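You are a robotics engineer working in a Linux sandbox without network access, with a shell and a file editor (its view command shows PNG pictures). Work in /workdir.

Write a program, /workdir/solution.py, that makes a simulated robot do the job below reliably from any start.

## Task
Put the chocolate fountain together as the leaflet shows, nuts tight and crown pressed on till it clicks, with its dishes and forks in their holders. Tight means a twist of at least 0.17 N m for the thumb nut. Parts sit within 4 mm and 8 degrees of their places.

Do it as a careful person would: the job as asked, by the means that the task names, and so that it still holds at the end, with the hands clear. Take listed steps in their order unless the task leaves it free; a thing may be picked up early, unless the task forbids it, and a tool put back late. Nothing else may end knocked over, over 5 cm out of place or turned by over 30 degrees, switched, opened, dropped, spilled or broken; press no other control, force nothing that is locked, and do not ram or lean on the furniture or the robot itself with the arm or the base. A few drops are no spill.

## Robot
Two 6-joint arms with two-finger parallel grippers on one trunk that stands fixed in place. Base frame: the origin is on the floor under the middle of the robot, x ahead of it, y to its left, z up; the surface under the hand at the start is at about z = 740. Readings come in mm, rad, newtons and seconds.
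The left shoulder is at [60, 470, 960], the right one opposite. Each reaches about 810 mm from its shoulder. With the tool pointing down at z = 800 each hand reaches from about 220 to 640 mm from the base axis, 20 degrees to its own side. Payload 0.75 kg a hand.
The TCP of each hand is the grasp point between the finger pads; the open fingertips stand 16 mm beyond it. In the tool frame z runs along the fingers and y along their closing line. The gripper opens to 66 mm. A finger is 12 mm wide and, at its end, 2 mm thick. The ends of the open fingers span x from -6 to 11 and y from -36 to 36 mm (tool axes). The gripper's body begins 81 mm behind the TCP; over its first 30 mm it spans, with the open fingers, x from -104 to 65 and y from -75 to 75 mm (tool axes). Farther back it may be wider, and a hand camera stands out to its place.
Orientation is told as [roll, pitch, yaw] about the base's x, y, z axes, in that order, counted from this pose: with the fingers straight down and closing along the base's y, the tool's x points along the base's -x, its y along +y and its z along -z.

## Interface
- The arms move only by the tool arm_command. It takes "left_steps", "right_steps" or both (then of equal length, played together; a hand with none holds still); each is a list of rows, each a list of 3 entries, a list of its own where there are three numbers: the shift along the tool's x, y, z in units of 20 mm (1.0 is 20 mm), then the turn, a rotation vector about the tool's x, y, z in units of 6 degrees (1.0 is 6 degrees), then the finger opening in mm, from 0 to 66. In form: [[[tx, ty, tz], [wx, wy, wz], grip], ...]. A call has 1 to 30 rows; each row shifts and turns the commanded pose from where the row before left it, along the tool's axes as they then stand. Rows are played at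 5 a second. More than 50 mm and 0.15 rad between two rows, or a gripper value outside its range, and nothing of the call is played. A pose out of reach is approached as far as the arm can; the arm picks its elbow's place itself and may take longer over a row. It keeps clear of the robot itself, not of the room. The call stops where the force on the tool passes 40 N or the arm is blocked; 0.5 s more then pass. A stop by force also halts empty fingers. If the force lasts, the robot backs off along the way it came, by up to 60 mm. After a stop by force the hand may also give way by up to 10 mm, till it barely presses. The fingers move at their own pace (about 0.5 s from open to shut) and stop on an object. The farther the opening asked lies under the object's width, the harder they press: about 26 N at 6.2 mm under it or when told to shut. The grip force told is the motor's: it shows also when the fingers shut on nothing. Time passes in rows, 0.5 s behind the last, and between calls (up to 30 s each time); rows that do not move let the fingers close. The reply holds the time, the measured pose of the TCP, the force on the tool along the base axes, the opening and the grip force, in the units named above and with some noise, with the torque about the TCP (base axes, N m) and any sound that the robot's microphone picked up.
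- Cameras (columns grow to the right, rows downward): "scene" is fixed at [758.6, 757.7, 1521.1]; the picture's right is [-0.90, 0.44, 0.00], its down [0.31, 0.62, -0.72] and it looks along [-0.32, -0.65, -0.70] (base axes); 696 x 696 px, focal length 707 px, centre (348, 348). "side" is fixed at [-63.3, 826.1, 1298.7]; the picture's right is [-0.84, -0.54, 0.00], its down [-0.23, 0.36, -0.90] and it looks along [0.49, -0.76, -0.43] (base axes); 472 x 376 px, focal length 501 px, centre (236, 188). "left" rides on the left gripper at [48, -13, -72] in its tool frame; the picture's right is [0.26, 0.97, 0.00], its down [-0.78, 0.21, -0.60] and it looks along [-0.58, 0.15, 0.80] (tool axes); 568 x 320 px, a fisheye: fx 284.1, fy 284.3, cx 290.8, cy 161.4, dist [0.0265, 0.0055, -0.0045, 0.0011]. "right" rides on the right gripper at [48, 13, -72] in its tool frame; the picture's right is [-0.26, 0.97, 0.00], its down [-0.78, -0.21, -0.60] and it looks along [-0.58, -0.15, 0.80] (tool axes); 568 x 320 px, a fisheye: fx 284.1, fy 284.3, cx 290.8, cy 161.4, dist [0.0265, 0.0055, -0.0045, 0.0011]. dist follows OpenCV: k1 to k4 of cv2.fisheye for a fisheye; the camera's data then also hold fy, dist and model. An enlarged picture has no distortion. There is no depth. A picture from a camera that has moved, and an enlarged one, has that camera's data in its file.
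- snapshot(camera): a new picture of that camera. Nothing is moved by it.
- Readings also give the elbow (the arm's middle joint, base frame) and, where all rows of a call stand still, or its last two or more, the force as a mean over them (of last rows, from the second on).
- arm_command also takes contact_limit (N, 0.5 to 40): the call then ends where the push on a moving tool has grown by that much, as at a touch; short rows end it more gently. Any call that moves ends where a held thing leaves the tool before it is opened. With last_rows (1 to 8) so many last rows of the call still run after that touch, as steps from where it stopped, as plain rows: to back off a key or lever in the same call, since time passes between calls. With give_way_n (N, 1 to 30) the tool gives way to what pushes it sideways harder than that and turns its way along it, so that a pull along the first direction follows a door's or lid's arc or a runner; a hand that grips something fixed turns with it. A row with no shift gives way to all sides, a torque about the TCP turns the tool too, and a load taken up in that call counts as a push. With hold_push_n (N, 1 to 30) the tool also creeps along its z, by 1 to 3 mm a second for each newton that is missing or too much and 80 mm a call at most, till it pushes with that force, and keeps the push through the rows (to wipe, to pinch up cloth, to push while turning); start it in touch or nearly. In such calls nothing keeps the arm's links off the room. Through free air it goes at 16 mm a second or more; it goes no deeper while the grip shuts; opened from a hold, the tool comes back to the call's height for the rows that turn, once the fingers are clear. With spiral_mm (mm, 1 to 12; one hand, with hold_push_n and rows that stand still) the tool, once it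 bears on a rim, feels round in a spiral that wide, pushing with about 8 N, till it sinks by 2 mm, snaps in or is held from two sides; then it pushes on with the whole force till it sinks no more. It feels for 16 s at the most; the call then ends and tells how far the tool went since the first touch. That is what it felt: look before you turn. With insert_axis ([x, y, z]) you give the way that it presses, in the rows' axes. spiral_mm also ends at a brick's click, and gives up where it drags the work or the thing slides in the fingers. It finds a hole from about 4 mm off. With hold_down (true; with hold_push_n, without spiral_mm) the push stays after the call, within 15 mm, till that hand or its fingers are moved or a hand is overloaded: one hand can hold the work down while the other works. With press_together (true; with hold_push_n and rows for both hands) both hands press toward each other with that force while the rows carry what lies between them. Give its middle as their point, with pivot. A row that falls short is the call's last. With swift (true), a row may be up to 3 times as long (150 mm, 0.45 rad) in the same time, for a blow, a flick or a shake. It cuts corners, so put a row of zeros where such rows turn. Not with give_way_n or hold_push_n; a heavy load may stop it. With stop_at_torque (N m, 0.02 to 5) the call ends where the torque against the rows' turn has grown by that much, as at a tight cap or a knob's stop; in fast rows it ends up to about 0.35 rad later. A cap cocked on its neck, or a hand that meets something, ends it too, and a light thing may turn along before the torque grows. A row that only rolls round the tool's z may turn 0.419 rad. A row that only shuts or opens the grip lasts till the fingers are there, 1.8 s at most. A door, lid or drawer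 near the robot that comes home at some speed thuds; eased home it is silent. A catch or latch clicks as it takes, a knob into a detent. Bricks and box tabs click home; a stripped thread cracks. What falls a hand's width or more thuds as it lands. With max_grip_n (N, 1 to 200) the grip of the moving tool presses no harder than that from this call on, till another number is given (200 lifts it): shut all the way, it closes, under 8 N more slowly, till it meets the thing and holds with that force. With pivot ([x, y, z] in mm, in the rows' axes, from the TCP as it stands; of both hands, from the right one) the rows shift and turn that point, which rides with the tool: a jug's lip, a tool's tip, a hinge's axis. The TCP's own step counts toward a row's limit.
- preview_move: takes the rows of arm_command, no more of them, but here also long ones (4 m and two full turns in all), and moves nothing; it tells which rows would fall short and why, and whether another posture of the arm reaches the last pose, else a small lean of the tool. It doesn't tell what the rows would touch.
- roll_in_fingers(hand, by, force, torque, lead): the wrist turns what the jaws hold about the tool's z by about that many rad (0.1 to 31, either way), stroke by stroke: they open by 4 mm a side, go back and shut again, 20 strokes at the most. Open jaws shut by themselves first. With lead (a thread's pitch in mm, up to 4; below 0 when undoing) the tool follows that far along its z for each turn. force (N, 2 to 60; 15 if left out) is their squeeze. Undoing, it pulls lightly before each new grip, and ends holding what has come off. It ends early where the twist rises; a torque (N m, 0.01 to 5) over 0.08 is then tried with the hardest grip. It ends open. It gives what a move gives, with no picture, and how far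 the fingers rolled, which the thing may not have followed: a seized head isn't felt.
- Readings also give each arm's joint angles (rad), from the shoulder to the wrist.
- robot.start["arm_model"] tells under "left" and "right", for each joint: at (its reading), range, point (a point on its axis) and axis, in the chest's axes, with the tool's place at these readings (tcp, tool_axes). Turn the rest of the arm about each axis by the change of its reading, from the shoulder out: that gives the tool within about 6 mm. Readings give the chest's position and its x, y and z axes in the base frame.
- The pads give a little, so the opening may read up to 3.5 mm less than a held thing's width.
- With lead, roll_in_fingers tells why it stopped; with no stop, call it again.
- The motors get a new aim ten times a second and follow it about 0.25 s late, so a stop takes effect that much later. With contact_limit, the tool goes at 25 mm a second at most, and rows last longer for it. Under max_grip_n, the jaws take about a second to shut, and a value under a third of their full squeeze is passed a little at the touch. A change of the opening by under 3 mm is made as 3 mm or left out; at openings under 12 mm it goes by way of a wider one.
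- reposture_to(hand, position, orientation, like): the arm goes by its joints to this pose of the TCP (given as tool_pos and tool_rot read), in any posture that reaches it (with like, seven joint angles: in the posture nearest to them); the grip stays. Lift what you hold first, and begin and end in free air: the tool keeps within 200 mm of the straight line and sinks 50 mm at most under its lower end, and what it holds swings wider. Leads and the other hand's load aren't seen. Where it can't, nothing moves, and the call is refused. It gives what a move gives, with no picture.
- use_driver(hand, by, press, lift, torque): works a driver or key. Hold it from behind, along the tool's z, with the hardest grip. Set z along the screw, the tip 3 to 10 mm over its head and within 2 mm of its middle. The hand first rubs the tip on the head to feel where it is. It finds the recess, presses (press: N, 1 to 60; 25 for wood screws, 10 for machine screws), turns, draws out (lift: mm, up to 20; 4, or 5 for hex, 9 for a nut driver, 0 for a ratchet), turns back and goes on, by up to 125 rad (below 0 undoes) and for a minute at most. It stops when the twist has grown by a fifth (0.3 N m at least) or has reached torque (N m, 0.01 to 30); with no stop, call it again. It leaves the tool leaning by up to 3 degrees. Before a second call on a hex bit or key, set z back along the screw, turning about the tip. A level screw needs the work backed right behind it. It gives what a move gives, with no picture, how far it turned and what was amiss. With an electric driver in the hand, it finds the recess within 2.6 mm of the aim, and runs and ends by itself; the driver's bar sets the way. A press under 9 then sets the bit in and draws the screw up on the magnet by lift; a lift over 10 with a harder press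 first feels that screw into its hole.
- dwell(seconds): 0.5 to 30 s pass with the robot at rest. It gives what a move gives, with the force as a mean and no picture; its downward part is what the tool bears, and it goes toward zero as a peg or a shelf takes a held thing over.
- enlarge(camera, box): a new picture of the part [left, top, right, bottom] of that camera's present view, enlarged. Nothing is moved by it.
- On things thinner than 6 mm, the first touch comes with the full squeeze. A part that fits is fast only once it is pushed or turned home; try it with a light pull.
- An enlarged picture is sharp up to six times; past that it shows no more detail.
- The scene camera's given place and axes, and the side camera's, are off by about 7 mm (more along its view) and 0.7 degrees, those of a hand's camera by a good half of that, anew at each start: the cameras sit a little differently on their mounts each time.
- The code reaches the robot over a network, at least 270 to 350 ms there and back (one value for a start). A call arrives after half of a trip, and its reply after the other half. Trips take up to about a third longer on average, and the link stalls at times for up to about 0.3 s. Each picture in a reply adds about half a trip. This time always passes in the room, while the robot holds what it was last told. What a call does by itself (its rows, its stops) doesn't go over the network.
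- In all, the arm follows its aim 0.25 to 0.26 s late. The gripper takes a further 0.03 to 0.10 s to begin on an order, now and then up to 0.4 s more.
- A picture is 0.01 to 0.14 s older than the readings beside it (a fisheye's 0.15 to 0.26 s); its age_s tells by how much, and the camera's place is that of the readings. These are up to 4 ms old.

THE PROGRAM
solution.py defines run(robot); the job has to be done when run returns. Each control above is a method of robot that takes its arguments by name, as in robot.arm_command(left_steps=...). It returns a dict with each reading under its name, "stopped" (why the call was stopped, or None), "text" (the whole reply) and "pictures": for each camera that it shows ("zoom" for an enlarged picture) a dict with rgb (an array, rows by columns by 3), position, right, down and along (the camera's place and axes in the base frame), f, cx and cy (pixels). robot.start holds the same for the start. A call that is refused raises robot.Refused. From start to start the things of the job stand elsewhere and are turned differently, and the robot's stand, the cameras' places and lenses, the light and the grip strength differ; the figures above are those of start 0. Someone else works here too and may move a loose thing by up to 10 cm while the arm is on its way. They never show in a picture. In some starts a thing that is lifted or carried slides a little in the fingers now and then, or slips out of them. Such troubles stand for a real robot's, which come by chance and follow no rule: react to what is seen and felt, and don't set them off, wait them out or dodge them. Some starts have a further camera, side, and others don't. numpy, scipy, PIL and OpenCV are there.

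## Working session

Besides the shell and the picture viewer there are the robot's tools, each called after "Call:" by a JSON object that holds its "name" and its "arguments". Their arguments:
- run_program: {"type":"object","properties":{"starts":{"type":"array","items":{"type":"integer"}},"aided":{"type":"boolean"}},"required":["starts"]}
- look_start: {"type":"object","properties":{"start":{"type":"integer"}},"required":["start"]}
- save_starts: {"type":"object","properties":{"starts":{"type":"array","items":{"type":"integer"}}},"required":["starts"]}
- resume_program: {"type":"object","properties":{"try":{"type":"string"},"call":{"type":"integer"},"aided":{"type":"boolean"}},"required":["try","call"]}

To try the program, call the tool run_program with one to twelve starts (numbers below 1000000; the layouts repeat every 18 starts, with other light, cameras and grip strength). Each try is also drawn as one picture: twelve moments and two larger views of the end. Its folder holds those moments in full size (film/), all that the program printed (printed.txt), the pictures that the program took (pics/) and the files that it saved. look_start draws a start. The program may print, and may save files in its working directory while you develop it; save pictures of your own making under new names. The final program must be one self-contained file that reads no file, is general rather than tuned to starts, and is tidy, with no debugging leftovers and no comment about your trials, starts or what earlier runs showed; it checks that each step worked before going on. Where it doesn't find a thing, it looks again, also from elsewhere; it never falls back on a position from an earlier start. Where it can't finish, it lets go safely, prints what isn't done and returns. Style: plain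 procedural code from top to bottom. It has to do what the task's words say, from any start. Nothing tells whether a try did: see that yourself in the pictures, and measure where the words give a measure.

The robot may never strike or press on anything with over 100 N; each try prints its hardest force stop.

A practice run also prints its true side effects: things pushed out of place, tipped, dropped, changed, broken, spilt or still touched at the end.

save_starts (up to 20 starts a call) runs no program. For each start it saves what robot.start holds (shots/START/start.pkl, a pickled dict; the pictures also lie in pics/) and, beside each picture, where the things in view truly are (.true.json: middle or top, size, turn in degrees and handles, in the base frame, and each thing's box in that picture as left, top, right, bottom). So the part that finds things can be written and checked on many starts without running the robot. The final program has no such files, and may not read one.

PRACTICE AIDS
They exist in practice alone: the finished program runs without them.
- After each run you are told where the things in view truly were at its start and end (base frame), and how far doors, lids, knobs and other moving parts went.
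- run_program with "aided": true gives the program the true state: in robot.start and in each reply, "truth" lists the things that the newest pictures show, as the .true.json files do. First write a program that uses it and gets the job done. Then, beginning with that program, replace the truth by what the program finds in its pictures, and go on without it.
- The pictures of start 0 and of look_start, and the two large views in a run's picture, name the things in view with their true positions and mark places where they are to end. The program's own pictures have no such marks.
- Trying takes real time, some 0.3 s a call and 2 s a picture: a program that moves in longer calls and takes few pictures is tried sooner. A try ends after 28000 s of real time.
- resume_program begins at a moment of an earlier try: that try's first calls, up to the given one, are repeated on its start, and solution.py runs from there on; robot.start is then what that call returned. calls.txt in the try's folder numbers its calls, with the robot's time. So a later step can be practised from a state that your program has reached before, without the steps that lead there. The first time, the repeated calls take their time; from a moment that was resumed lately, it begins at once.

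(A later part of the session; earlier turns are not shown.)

```bash
cd /workdir && grep -v "^   TEXT" runs/044_start533/log.txt | awk '/CHECKPOINT 03p/{p=1} p' | grep -v stroke | cut -c1-135 | head -50; grep -v "^   TEXT" runs/044_start533/log.txt | awk '/CHECKPOINT 03p/{p=1} p' | grep stroke | awk '{for(i=1;i<=NF;i++) if($i=="tw") printf "%s ", $(i+1)}'; echo; echo ==132; grep -v "^   TEXT" runs/044_start132/log.txt | tail -32 | cut -c1-150
```

```text
[737] CHECKPOINT 03p call 380
[744] screw nut right o90 0.91 n206 [ -0.38 -56.58  84.7 ] lean [-0.17  0.  ] yaw 90.17
[786] screw nut right o91 0.90 n186 [ -0.59 -56.74  83.86] lean [0.03 0.03] yaw -0.00
[813] screw nut right o92 0.95 n178 [ -0.81 -57.3   83.32] lean [-0.01  0.03] yaw 0.00
[841] screw nut right o93 0.91 n186 [ -1.49 -57.43  82.96] lean [0.03 0.04] yaw -0.00
[868] screw nut right o94 0.89 n179 [ -1.66 -57.74  82.32] lean [-0.    0.06] yaw 0.00
[896] screw nut right o95 0.93 n163 [ -1.81 -57.53  81.62] lean [-0.01  0.01] yaw 0.00
[923] screw nut right o96 0.93 n162 [ -2.46 -57.73  81.15] lean [-0.02 -0.01] yaw -0.00
[950] screw nut right o97 0.93 n160 [ -3.13 -58.03  80.63] lean [0.02 0.01] yaw -0.00
[978] screw nut right o98 0.92 n156 [ -3.66 -58.67  80.36] lean [0.02 0.04] yaw -0.00
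[1005] screw nut right o99 0.93 n150 [ -4.19 -58.9   79.75] lean [-0.    0.04] yaw 0.00
[1033] screw nut right o100 0.91 n137 [ -4.73 -59.53  79.64] lean [0.01 0.02] yaw -0.00
[1061] screw nut right o101 0.90 n115 [ -5.2  -59.62  78.78] lean [0.02 0.02] yaw -0.00
[1075] screw nut right o102 0.92 n110 [ -5.4  -59.51  78.08] lean [-0.01 -0.01] yaw -0.00
[1090] screw nut right o103 0.92 n113 [ -5.5  -59.85  78.41] lean [ 0.   -0.01] yaw 0.00
[1104] screw nut right o104 0.95 n104 [ -6.02 -60.27  78.32] lean [0.01 0.01] yaw -0.00
[1118] screw nut right o105 0.96 n100 [ -6.28 -60.18  78.36] lean [ 0.   -0.02] yaw 0.00
[1132] screw nut right o106 0.94 n100 [ -6.43 -60.87  78.6 ] lean [-0.   -0.01] yaw -0.00
[1146] screw nut right o107 0.93 n101 [ -6.61 -60.7   78.3 ] lean [-0.   -0.03] yaw -0.00
[1161] screw nut right o108 0.92 n92 [ -7.03 -60.7   78.08] lean [-0.   -0.03] yaw -0.00
[1175] screw nut right o109 0.95 n94 [ -7.01 -60.78  77.97] lean [-0.02 -0.04] yaw -0.00
[1189] screw nut right o110 0.93 n93 [ -7.05 -60.44  78.04] lean [-0.04 -0.06] yaw -0.00
[1204] screw nut right o111 0.94 n98 [ -7.64 -61.39  78.34] lean [-0.01 -0.02] yaw -0.00
[1218] screw nut right o112 0.93 n91 [ -7.66 -61.5   78.19] lean [-0.02 -0.03] yaw -0.00
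[1232] screw nut right o113 0.93 n94 [ -8.05 -61.53  78.12] lean [-0.03 -0.03] yaw -0.00
[1246] screw nut right o114 0.94 n93 [ -8.03 -61.37  78.24] lean [-0.01 -0.02] yaw -0.00
[1246] TROUBLE the right nut does not run down its stud
[1246]   at ('left', array([ 0.25, -0.45,  1.84,  0.  ,  1.5 ,  0.  ]), array([-167.66,  510.18,  362.89]), array([ 0.4, -0.4, -0.6]), 
[1258] BASE 0.30 536 [-1.44 -1.25  0.  ] lean [-0. -0.] yaw -0.86
[1258] BASE 0.79 525 [-6.2  -5.49  0.  ] lean [-0.  0.] yaw -1.82
[1268] screw nut right o115 0.34 n132 [ -5.63 -63.17  78.01] lean [0.01 0.01] yaw -0.00
[1268] TROUBLE the right nut is not seen on its stud
[1268]   at ('left', array([ 0.25, -0.45,  1.84,  0.  ,  1.5 ,  0.  ]), array([-177.77,  510.28,  362.89]), array([-0.3,  0.1, -0.3]), 
[1280] BASE 0.79 530 [-0.03 -0.04 -0.  ] lean [-0.  0.] yaw -0.00
[1290] screw nut right o116 0.36 n122 [ -3.66 -63.16  77.84] lean [-0.    0.01] yaw 0.00
[1290] TROUBLE the right nut is not seen on its stud
[1290]   at ('left', array([ 0.25, -0.45,  1.84,  0.  ,  1.5 ,  0.  ]), array([-177.76,  510.31,  362.89]), array([ 0.8,  0.5, -0.6]), 
[1302] BASE 0.79 530 [-0.01 -0.   -0.  ] lean [-0.  0.] yaw -0.00
[1311] screw nut right o117 0.35 n107 [ -4.01 -64.49  78.01] lean [-0.    0.01] yaw -0.00
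[1311] TROUBLE the right nut is not seen on its stud
[1311]   at ('left', array([ 0.25, -0.45,  1.84,  0.  ,  1.5 ,  0.  ]), array([-177.76,  510.41,  362.89]), array([-0.3,  0.4,  1. ]), 
[1323] BASE 0.79 530 [-0.01 -0.   -0.  ] lean [-0.  0.] yaw -0.00
[1333] screw nut right o118 0.36 n107 [ -4.23 -64.36  78.01] lean [0.   0.02] yaw -0.00
[1333] TROUBLE the right nut is not seen on its stud
[1333]   at ('left', array([ 0.25, -0.45,  1.84,  0.  ,  1.5 ,  0.  ]), array([-177.79,  510.4 ,  362.89]), array([-0.2,  0.9, -0.5]), 
[1333] CHECKPOINT trouble call 706
0.06 0.03 0.05 0.03 -0.01 0.04 -0.02 -0.04 -0.00 0.01 -0.00 0.03 -0.05 0.04 -0.01 0.01 -0.01 0.01 0.01 0.03 -0.00 0.00 0.03 0.04 0.00 0.00 0.04 -0.03 -0.02 0.01 -0.01 -0.09 -0.02 0.01 0.04 0.01 -0.03 -0.06 0.02 0.04 0.02 -0.07 0.01 0.03 -0.01 -0.02 -0.01 -0.02 0.02 -0.02 0.03 -0.01 -0.01 -0.02 -0.01 0.01 -0.01 -0.01 -0.06 -0.05 0.01 -0.02 0.01 -0.07 0.02 0.01 0.03 -0.02 -0.02 0.05 0.11 0.08 0.15 0.17 0.12 0.06 0.10 0.13 0.15 0.08 -0.03 0.10 0.08 0.06 0.03 0.10 0.16 0.09 0.06 0.10 0.14 0.08 0.08 0.05 0.13 0.09 0.10 0.05 0.15 0.07 0.10 0.02 0.16 0.10 0.05 0.03 0.15 0.10 0.11 -0.00 0.14 0.11 0.07 0.01 0.17 0.06 0.05 -0.01 
==132
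[1123] stroke [ 0.18 -0.11  0.06] [-0.65 -1.56 -0.1 ] w 23.9 lag 15.9 tw 0.06 g 24.7 []
[1124] screw nut right o118 0.87 n110 [ -7.7  -59.9   78.53] lean [0.02 0.03] yaw -0.00
[1129] stroke [ 0.2  -0.45  0.21] [-0.11 -1.89 -0.74] w 23.4 lag 20.5 tw 0.18 g 24.0 []
[1132] stroke [ 0.01 -1.05 -0.32] [-0.55 -2.35 -0.11] w 23.9 lag 24.0 tw 0.18 g 20.9 []
[1135] stroke [-0.35  0.87 -0.  ] [-0.55 -1.5  -0.18] w 24.2 lag 29.8 tw 0.17 g 20.7 []
[1137] stroke [-0.1   0.12  0.6 ] [-1.1  -1.65  0.51] w 24.2 lag 22.0 tw 0.12 g 20.1 []
[1139] screw nut right o119 0.87 n115 [ -8.12 -59.88  78.62] lean [0.02 0.03] yaw -0.00
[1144] stroke [-0.04 -0.43  0.12] [-0.25 -2.08 -0.43] w 23.4 lag 23.3 tw 0.17 g 24.1 []
[1147] stroke [-0.64  0.09 -0.75] [-0.32 -1.13 -0.68] w 23.7 lag 27.2 tw 0.26 g 24.6 []
[1150] stroke [-0.   -0.53  0.49] [-0.76 -1.    0.12] w 24.2 lag 24.0 tw 0.15 g 21.4 []
[1152] stroke [-0.44  1.04 -0.2 ] [-1.   -1.48 -0.  ] w 24.2 lag 17.4 tw 0.10 g 20.9 []
[1154] screw nut right o120 0.86 n106 [ -8.84 -60.52  78.62] lean [0.02 0.04] yaw -0.00
[1165] BASE 0.48 566 [-3.2 -4.   0. ] lean [-0.  0.] yaw -0.72
[1165] TROUBLE the fountain is not where it was
[1165]   at ('left', array([ 0.25, -0.8 ,  2.4 , -0.  ,  1.3 ,  0.  ]), array([-286.04,  483.85,  259.2 ]), array([ 0.9, -0.3,  0.1]), 65.8) ('right',
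[1165] BASE 0.79 566 [-2.85 -0.11 -0.  ] lean [-0. -0.] yaw -1.09
[1178] screw nut right o121 0.32 n124 [ -5.08 -64.68  78.44] lean [-0.    0.01] yaw -0.00
[1178] TROUBLE the right nut is not seen on its stud
[1178]   at ('left', array([ 0.25, -0.8 ,  2.4 , -0.  ,  1.3 ,  0.  ]), array([-292.35,  478.47,  259.2 ]), array([ 0.2,  0.9, -0.4]), 65.8) ('right',
[1190] BASE 0.78 575 [-0.06 -0.02 -0.  ] lean [-0. -0.] yaw -0.02
[1200] screw nut right o122 0.34 n121 [ -4.47 -65.01  78.44] lean [-0.    0.01] yaw -0.00
[1200] TROUBLE the right nut is not seen on its stud
[1200]   at ('left', array([ 0.25, -0.8 ,  2.4 , -0.  ,  1.3 ,  0.  ]), array([-292.42,  478.41,  259.2 ]), array([0.1, 0. , 0.4]), 65.8) ('right', ar
[1212] BASE 0.78 575 [-0.02  0.   -0.  ] lean [-0. -0.] yaw -0.00
[1222] screw nut right o123 0.33 n118 [ -4.93 -64.59  78.67] lean [-0.  0.] yaw -0.00
[1222] TROUBLE the right nut is not seen on its stud
[1222]   at ('left', array([ 0.25, -0.8 ,  2.4 , -0.  ,  1.3 ,  0.  ]), array([-292.43,  478.39,  259.2 ]), array([0.4, 0.2, 0.6]), 65.8) ('right', ar
[1234] BASE 0.78 575 [-0.  0. -0.] lean [-0. -0.] yaw -0.00
[1244] screw nut right o124 0.33 n121 [ -4.98 -63.93  78.27] lean [-0.    0.01] yaw -0.00
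[1244] TROUBLE the right nut is not seen on its stud
[1244]   at ('left', array([ 0.25, -0.8 ,  2.4 , -0.  ,  1.3 ,  0.  ]), array([-292.47,  478.37,  259.2 ]), array([-0.9,  0.1, -0.4]), 65.8) ('right',
[1244] CHECKPOINT trouble call 633
```

```bash
cd /workdir; for s in 522 525 537 127 135 527 132 533 134 139; do echo "== $s"; grep -v "^   TEXT" runs/044_start$s/log.txt | python3 -c "
import sys,re,numpy as np
h=None;T={}
for l in sys.stdin:
    m=re.search(r'screw nut (\w+).*?\[(.*?)\] lean',l)
    if m: h=m.group(1);z=float(m.group(2).split()[2])
    m=re.search(r'tw ([-\d.]+) g ([\d.]+)',l)
    if m: T.setdefault(h,[]).append((z,float(m.group(1)),float(m.group(2))))
for h,t in T.items():
    t=np.array(t);idle=t[t[:,0]>81.5,1].mean()
    print('  ',h,len(t),'idle %.2f g %.0f'%(idle,np.median(t[:,2])),' '.join('%d'%round(100*(x-idle)) for x in t[-16:,1]))
"; done
```

```text
== 522
   left 70 idle -0.00 g 33 -13 -3 20 23 10 14 28 32 15 11 19 29 13 7 25 35
   right 82 idle 0.01 g 32 -2 1 5 5 18 19 22 30 15 5 12 29 14 10 10 24
== 525
   left 77 idle -0.02 g 32 25 36 28 22 26 30 23 20 27 31 26 6 32 30 29 16
   right 74 idle 0.04 g 32 0 3 9 15 24 25 59 17 9 30 29 27 5 16 25 17
== 537
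   left 84 idle 0.06 g 32 7 14 30 1 12 6 28 29 10 14 36 25 5 8 32 30
   right 80 idle -0.05 g 32 -11 0 -1 -4 -3 6 19 23 31 30 22 22 13 29 34 28
== 127
   left 72 idle -0.04 g 33 -5 1 5 20 18 18 36 29 18 12 20 32 14 18 22 32
   right 76 idle -0.01 g 32 11 4 2 -4 4 6 16 24 16 8 8 18 24 8 4 18
== 135
   left 67 idle -0.06 g 32 -2 -1 3 3 1 -1 14 34 15 19 39 42 16 14 27 34
   right 55 idle 0.02 g 32 1 0 -4 -4 -2 -1 0 29 24 24 27 35 21 11 22 27
== 527
   left 72 idle 0.02 g 28 3 -9 3 18 -7 -5 14 29 15 6 12 25 15 9 11 28
   right 56 idle 0.01 g 27 3 1 3 5 -1 1 13 22 31 19 11 12 28 15 3 11
== 132
   left 60 idle 0.06 g 24 -5 2 -5 8 6 21 18 9 5 8 23 17 5 6 12 12
   right 80 idle 0.01 g 24 -6 12 7 14 22 15 13 5 17 17 16 11 16 25 14 9
== 533
   left 70 idle 0.00 g 19 1 3 7 13 12 14 1 15 10 10 3 13 17 11 2 17
   right 118 idle 0.01 g 17 15 9 4 2 14 9 10 -1 13 10 6 0 16 5 4 -2
== 134
   left 72 idle -0.01 g 32 -7 5 8 19 18 32 35 29 13 21 40 31 14 21 35 35
   right 108 idle 0.01 g 32 16 0 10 -1 23 34 27 17 17 24 23 9 15 33 29 21
== 139
   left 72 idle -0.00 g 19 -5 1 9 17 15 20 20 20 10 20 18 15 8 18 18 19
   right 84 idle -0.02 g 18 1 -2 0 9 10 14 21 19 10 5 14 19 14 2 15 17
```

```bash
cd /workdir && echo ==537; grep -v "^   TEXT" runs/044_start537/log.txt | awk '/CHECKPOINT 10 /{p=1} p' | grep "PLAN\|lean fork\|TROUBLE\|BASE" | cut -c1-150 | tail -22; echo ==134;  grep -v "^   TEXT" runs/044_start134/log.txt | awk '/CHECKPOINT 03 /{p=1} p' | cut -c1-170 | head -16; echo ==534; cut -c1-230 runs/044_start534/log.txt | head -12; cat runs/044_start534/calls.txt | tail -12 | tr '\n' ';'; echo; echo ==139;  grep -v "^   TEXT" runs/044_start139/log.txt | cut -c1-170 | head -24
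```

```text
==537
[1914] PLAN fork right direct 1.1 [ -63.05 -125.02   11.57] [  64. -124.   12.]
[1981] lean fork scene o229 0.76 n230 [  63.92 -125.49   11.49] lean [-0.09  0.14] yaw -19.88
[1981] lean fork right o230 0.76 n230 [  63.92 -125.49   11.49] lean [-0.09  0.14] yaw -19.88
[1992] BASE 0.78 404 [ 0.02 -0.   -0.  ] lean [-0. -0.] yaw 0.01
[1992] lean fork scene o233 0.89 n129 [145.34 119.99  -0.01] lean [2.2  4.15] yaw 0.32
[1992] PLAN fork left direct 1.1 [145.34 119.99  -0.01] [ -64. -124.   12.]
[2067] lean fork scene o251 0.61 n116 [ -62.63 -125.67   13.52] lean [-0.75  0.59] yaw -29.98
[2067] lean fork left o252 0.61 n116 [ -62.63 -125.67   13.52] lean [-0.75  0.59] yaw -29.98
[2081] BASE 0.78 405 [ 0.01 -0.01 -0.  ] lean [-0. -0.] yaw 0.00
[2081] lean fork scene o255 0.87 n139 [147.04  61.67   0.15] lean [-2.15 -4.35] yaw -0.67
[2081] PLAN fork left direct 1.9 [147.04  61.67   0.15] [-64. 124.  12.]
[2156] lean fork scene o269 0.64 n131 [-63.75 123.64  12.72] lean [-0.26 -0.17] yaw -44.96
[2156] lean fork left o270 0.64 n131 [-63.75 123.64  12.72] lean [-0.26 -0.17] yaw -44.96
[2166] BASE 0.78 403 [ 0.01 -0.   -0.  ] lean [-0. -0.] yaw -0.01
[2166] lean fork scene o273 0.84 n139 [147.23   1.64   0.15] lean [-2.21 -4.36] yaw -0.72
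[2166] TROUBLE no hand can bring the fork to its place
[2166] BASE 0.78 403 [ 0.  0. -0.] lean [-0. -0.] yaw 0.01
[2166] lean fork scene o274 0.84 n140 [147.17   1.26   0.18] lean [-2.19 -4.19] yaw -0.90
[2166] TROUBLE no hand can bring the fork to its place
[2166] BASE 0.78 403 [-0.01 -0.   -0.  ] lean [-0. -0.] yaw -0.01
[2166] lean fork scene o275 0.84 n139 [147.15   1.22   0.17] lean [-2.17 -4.15] yaw -1.45
[2166] TROUBLE no hand can bring the fork to its place
==134
[1270] CHECKPOINT 03 call 696
[1270] BASE 0.78 704 [-0.05  0.01 -0.  ] lean [-0.  0.] yaw -0.02
[1270] lean auger scene o139 0.65 n402 [153.96 -59.29  -0.19] lean [0.13 0.13] yaw 0.51
[1270] lean auger side o140 0.65 n402 [153.96 -59.29  -0.19] lean [0.13 0.13] yaw 0.51
[1270] PLAN auger right direct 4.8 [153.96 -59.29  -0.19] [ 0.04  0.03 76.  ]
[1288] close auger right o141 0.29 n167 [153.37 -59.7   -0.21] lean [0.54 2.13] yaw 0.81
[1288] TROUBLE the auger is not where it was
[1288]   at ('left', array([ 0.25, -0.45,  1.85,  0.  ,  1.5 ,  0.01]), array([-190.95,  506.01,  359.94]), array([-0.2, -0.2, -0.9]), 31.4) ('right', array([ 0.43,  0.74
[1298] BASE 0.78 703 [-0. -0. -0.] lean [-0.  0.] yaw 0.01
[1306] lean auger scene o142 0.57 n631 [153.82 -58.91  -0.52] lean [ 0.19 -0.1 ] yaw -12.30
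[1306] lean auger right o143 0.57 n631 [153.82 -58.91  -0.52] lean [ 0.19 -0.1 ] yaw -12.30
[1306] lean auger side o144 0.57 n631 [153.82 -58.91  -0.52] lean [ 0.19 -0.1 ] yaw -12.30
[1320] lean auger scene o145 0.59 n425 [153.79 -58.29  -0.79] lean [ 0.2  -0.33] yaw -40.37
[1320] lean auger side o146 0.59 n425 [153.79 -58.29  -0.79] lean [ 0.2  -0.33] yaw -40.37
[1320] PLAN auger right direct 5.1 [153.79 -58.29  -0.79] [ 0.04  0.03 76.  ]
[1333] close auger right o147 0.34 n151 [153.31 -58.17  -1.  ] lean [-0.04  0.49] yaw -38.85
==534
[33] MOUNT left [0.94 0.94 0.76 0.62 0.76 0.75 0.55 0.6  0.75 0.64] [-0.83  1.13  2.12] lean [-0.41 -0.19] yaw 0.04
[64] CLEARING right the right arm was stopped in row 5 (right hand): the arm was blocked; the commanded pose is now the measured one
[66] CLEARING right the right arm was stopped in row 4 (right hand): the arm was blocked; the commanded pose is now the measured one
[70] CLEARING right the right arm was stopped in row 1 (right hand): the arm was blocked; the commanded pose is now the measured one
[73] CLEARING right the right arm was stopped in row 1 (right hand): the arm was blocked; the commanded pose is now the measured one
19 45.0 s reposture_to;20 51.3 s arm_command;21 51.7 s enlarge;22 52.3 s enlarge;23 57.3 s arm_command;24 57.6 s enlarge;25 58.2 s enlarge;26 62.0 s arm_command;27 63.9 s arm_command;28 65.6 s arm_command;29 70.1 s arm_command;30 73.2 s arm_command;
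==139
[34] MOUNT left [0.91 0.91 0.73 0.57 0.66 0.66 0.66 0.59 0.72 0.53] [ 4.63 -1.5  -7.22] lean [-0.75 -0.52] yaw -0.27
[72] MOUNT right [0.94 0.94 0.94 0.94 0.94 0.94 0.7  0.68 0.94 0.51] [ 1.79  3.78 -7.25] lean [-0.56  0.19] yaw -0.52
[85] CHECKPOINT cal call 35
[85] BASE 0.79 1103 [ 0.04  0.01 -0.  ] lean [ 0. -0.] yaw 0.01
[143] above bowl left o11 0.92 n306 [ 26.37 370.21  -0.84] lean [0.04 0.39] yaw 100.78
[143] PLAN bowl left direct 1.2 [ 26.37 370.21  -0.84] [ 0.  0. 70.]
[150] close bowl left o12 0.74 n245 [ 26.52 370.56  -1.33] lean [0.02 0.33] yaw 100.85
[153] close bowl left o13 0.82 n174 [ 26.55 370.76  -1.52] lean [-0.04  0.21] yaw 100.86
[163] miss [-0.36  0.03 -1.89] width 4.9
[166] held bowl left o14 0.31 n140 [ 22.74 367.4   27.99] lean [5.68 5.73] yaw 100.06
[166] held bowl left o15 0.29 n147 [ 23.42 368.41  26.66] lean [3.12 5.6 ] yaw 100.27
[166] TROUBLE the bowl has slipped out of the left hand
[166]   at ('left', array([-0.29,  0.51,  1.61, -0.09,  1.03,  0.33]), array([-25.5 , 292.86,  81.07]), array([-2.6,  0.3, -3.2]), 4.6) ('right', array([-0.05, -0.45,  1.
[175] BASE 0.80 1066 [ 0.   -0.01 -0.  ] lean [ 0. -0.] yaw 0.00
[192] TILE bowl [ 24.54 372.07   0.  ] [] [42, 43, 44]
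[233] TILE bowl [-95.46 372.07   0.  ] [] [45, 46, 47]
[274] TILE bowl [ 24.54 252.07   0.  ] ['0.34 n353', '0.32 n394', '0.32 n401', '0.30 n362'] [48, 49, 50]
[309] fallen bowl left o16 0.31 n575 [ 45.74 164.83  84.18] lean [36.53 -1.13] yaw 0.21
[309] fallen close bowl left o17 0.53 n128 [ 45.83 166.89  84.23] lean [36.49 -1.09] yaw 0.21
[309] fallen bowl left o18 0.27 n688 [ 76.12 250.36  75.78] lean [ 28.7  -10.13] yaw 3.03
[309] fallen close bowl left o19 0.31 n189 [ 77.36 251.98  73.66] lean [ 28.37 -10.74] yaw 2.94
[352] TILE bowl [ 24.54 492.07   0.  ] ['0.48 n351'] [52, 53, 54]
[428] TILE bowl [144.54 372.07   0.  ] ['0.52 n288'] [56, 57, 58]
[507] TILE bowl [-95.46 252.07   0.  ] ['0.44 n366', '0.36 n583', '0.32 n384'] [60, 61, 62]
```

```bash
cd /workdir && wc -l src/* && cat build.py && cat src/88_fastening.py
```

```text
    85 src/10_math.py
   163 src/20_shapes.py
   286 src/30_vision.py
   114 src/40_arms.py
   157 src/45_room.py
   157 src/50_moves.py
   269 src/60_seeing.py
   155 src/65_finding.py
   125 src/67_fallen.py
   154 src/70_grasps.py
   184 src/80_handling.py
   153 src/85_seating.py
   111 src/88_fastening.py
   173 src/90_job.py
  2286 total
import glob,sys,base64,os
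s=''.join(open(f).read() for f in sorted(glob.glob('src/*.py')))
if len(sys.argv)>1:
    s+='\n\n'+open('dev/lib.py').read()
    for a in sys.argv[1:]:
        if a.endswith('.pkl'): s+='\nSTATE=%r\n'%base64.b64encode(open(a,'rb').read())
        else: s+='\n\n'+open(f'dev/{a}.py').read()
open('solution.py','w').write(s)
compile(s,'solution.py','exec')


# ---------------------------------------------------------------- nuts and crown

STIFFNESS = np.array([200, 260, 260, 80, 110, 15])
NUT_OPEN, NUT_SHUT, NUT_START, TIGHT = 31, 16, 84, 0.2


def nut_grip(nut, heading, nudge=0):
    x, y, z = nut["pose"][:3, 3] + nudge
    return upright((x, y, 0), heading * RAD) @ pinch(34, max(z + 5, 85))


def stroke_headings(hand, nut):
    """The headings of a clockwise stroke, in the gap between the bowl's rim and the tower and within the arm's reach."""
    headings = [h for h in np.arange(23, -24, -2) - 90 * SIDE[hand] if within_range(angles_for(hand, nut_grip(nut, h))) > 0.08]
    if len(headings) < 10:
        raise Trouble("the %s hand cannot turn its nut" % hand)
    return np.linspace(headings[0], headings[-1], 7)


def swing_round(hand, nut, headings, opening, free=False, nudge=0):
    """Swing the fingers about a nut's axis, more and more off it by a nudge; gives how far the joints end short of their goal."""
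    path = [angles_for(hand, nut_grip(nut, heading, nudge * min(k / 3, 1))) for k, heading in enumerate(headings[1:])]
    follow(hand, path, opening, free, rest=False)
    return path[-1] - arms[hand]["q"]


def stroke(hand, nut, back, forth, nudge):
    """Open and swing back, then grip the nut and swing it on; gives the twist that the wrist feels at the end, and the fingertips' miss."""
    miss = swing_round(hand, nut, back, NUT_OPEN)
    arms[hand]["aim"] = arms[hand]["aim"] - 0.3 * miss
    m0 = miss_of(hand, nut_grip(nut, back[-1]), CORNER)[0]
    end = swing_round(hand, nut, forth, NUT_SHUT, nudge=nudge)
    twist = -np.dot(link["reply"][hand + "_wrist_torque"], tool_pose(hand)[:3, 2])
    say('stroke', m0, miss_of(hand, nut_grip(nut, forth[-1]), CORNER)[0], 'w', arms[hand]['width'], 'lag %.1f tw %.2f' % (end[5] * 1000, twist), 'g', link['reply'][hand + '_grip_force'], [x[1] for x in tru('nut') if x[0][2] > 800])
    if not NUT_SHUT + 2.5 < arms[hand]["width"] < NUT_OPEN - 3:
        raise Trouble("the %s hand has lost hold of its nut" % hand)
    return twist, miss_of(hand, nut_grip(nut, forth[-1]), CORNER)[0]


def find_on_stud(hand, nut):
    view = look(hand, extent(nut, 6))
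    best = seek([view], nut, nut["pose"], across(4), [1.5, 1.5, 1, 0.3 * RAD, 0.3 * RAD, 1e-4], 1.0)
    note("screw", nut, view, best)
    if best["found"] < 0.5:
        raise Trouble("the %s nut is not seen on its stud" % hand)
    nut["pose"] = frame(best["pose"][:3, 3])


def tighten(hand, nut):
    """Run a nut down its stud, stroke by stroke, at last with short ones till the fingers slip; tells whether it felt tight."""
    headings = stroke_headings(hand, nut)
    travel(hand, angles_for(hand, backed(nut_grip(nut, headings[-1]), STAND_OFF)), NUT_OPEN)
    glide(hand, backed(nut_grip(nut, headings[-1]), 20), 8)
    find_on_stud(hand, nut)
    glide(hand, nut_grip(nut, headings[-1]), 5)
    for way in (-1, 1) * 3:
        swing_round(hand, nut, headings[::way], NUT_OPEN, True)
    twists, loaded, home, lead = [], 0, nut["pose"][:3, 3], np.zeros(3)
    idle = nut.setdefault("idle twists", [0.0])
    for _ in range(24):
        height, at = nut["pose"][2, 3] - FLANGE_TOP, 6
        nudge = np.clip(0.5 * (home - nut["pose"][:3, 3]), -3, 3) * [1, 1, 0]
        short = height < 1.2 or loaded > 0
        for start, end in [(0, 3), (1, 4), (2, 5), (3, 6)] if short else [(0, 6)] * 6:
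            twist, miss = stroke(hand, nut, headings[start:at + 1][::-1], headings[start:end + 1], lead + nudge * (not short))
            twists.append(twist - np.mean(idle))
            at = end
            if not short:
                lead = 0.8 * lead - 0.35 * np.clip(miss, -3, 3) * [1, 1, 0]
            if height > 3.5:
                idle.append(twist)
            elif not short and sum(twists[-2:]) > 0.24:
                break
        grip_at(hand, NUT_OPEN)
        find_on_stud(hand, nut)
        loaded = loaded + 1 if height <= 3.5 and np.mean(twists[-4 if short else -2:]) > 0.08 else 0
        tight = loaded >= 3 and sorted(twists[-8:])[-2] / np.cos(34 * RAD) > TIGHT
        if tight or loaded >= 7:
            glide(hand, backed(tool_pose(hand), STAND_OFF), 8)
            return tight
    raise Trouble("the %s nut does not run down its stud" % hand)


def press_home(hand, crown):
    """Press on the crown's top with shut fingers, harder and harder, until it clicks."""
    top = carry(crown["pose"], (0, 0, 46))
    out = top - carry(stand_of(hand), SHOULDER[hand])
    R = tool_axes(np.arctan2(out[1], out[0]), 42 * RAD)
    M = frame(top - R @ CORNER, R)
    grip_at(hand, 0)
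    travel(hand, angles_for(hand, shifted(M, EZ * 25)))
    glide(hand, shifted(M, EZ * 6), 6)
    settle(hand, shifted(M, EZ * 6), 1, CORNER, 2)
    q = angles_for(hand, M)
    rest = q + lag(hand, q, 0)
    per_newton = -joint_rates(hand, q, carry(links(hand, q)[2], CORNER))[2] / 1000 / STIFFNESS
    for push in (0, 5, 9, 13, 17, 21, 25, 29):
        send(hand, [rest + push * per_newton] * 2)
        say('press', push, carry(tool_pose(hand), CORNER) - top, force(hand))
        if has_clicked():
            break
    send(hand, [rest + push * per_newton * share for share in (0.7, 0.35, 0)])
    glide(hand, shifted(M, EZ * 30), 8)
    if not has_clicked():
        raise Trouble("the crown does not click")


def has_clicked():
    return "snap" in link["heard"] or "click" in link["heard"]
```

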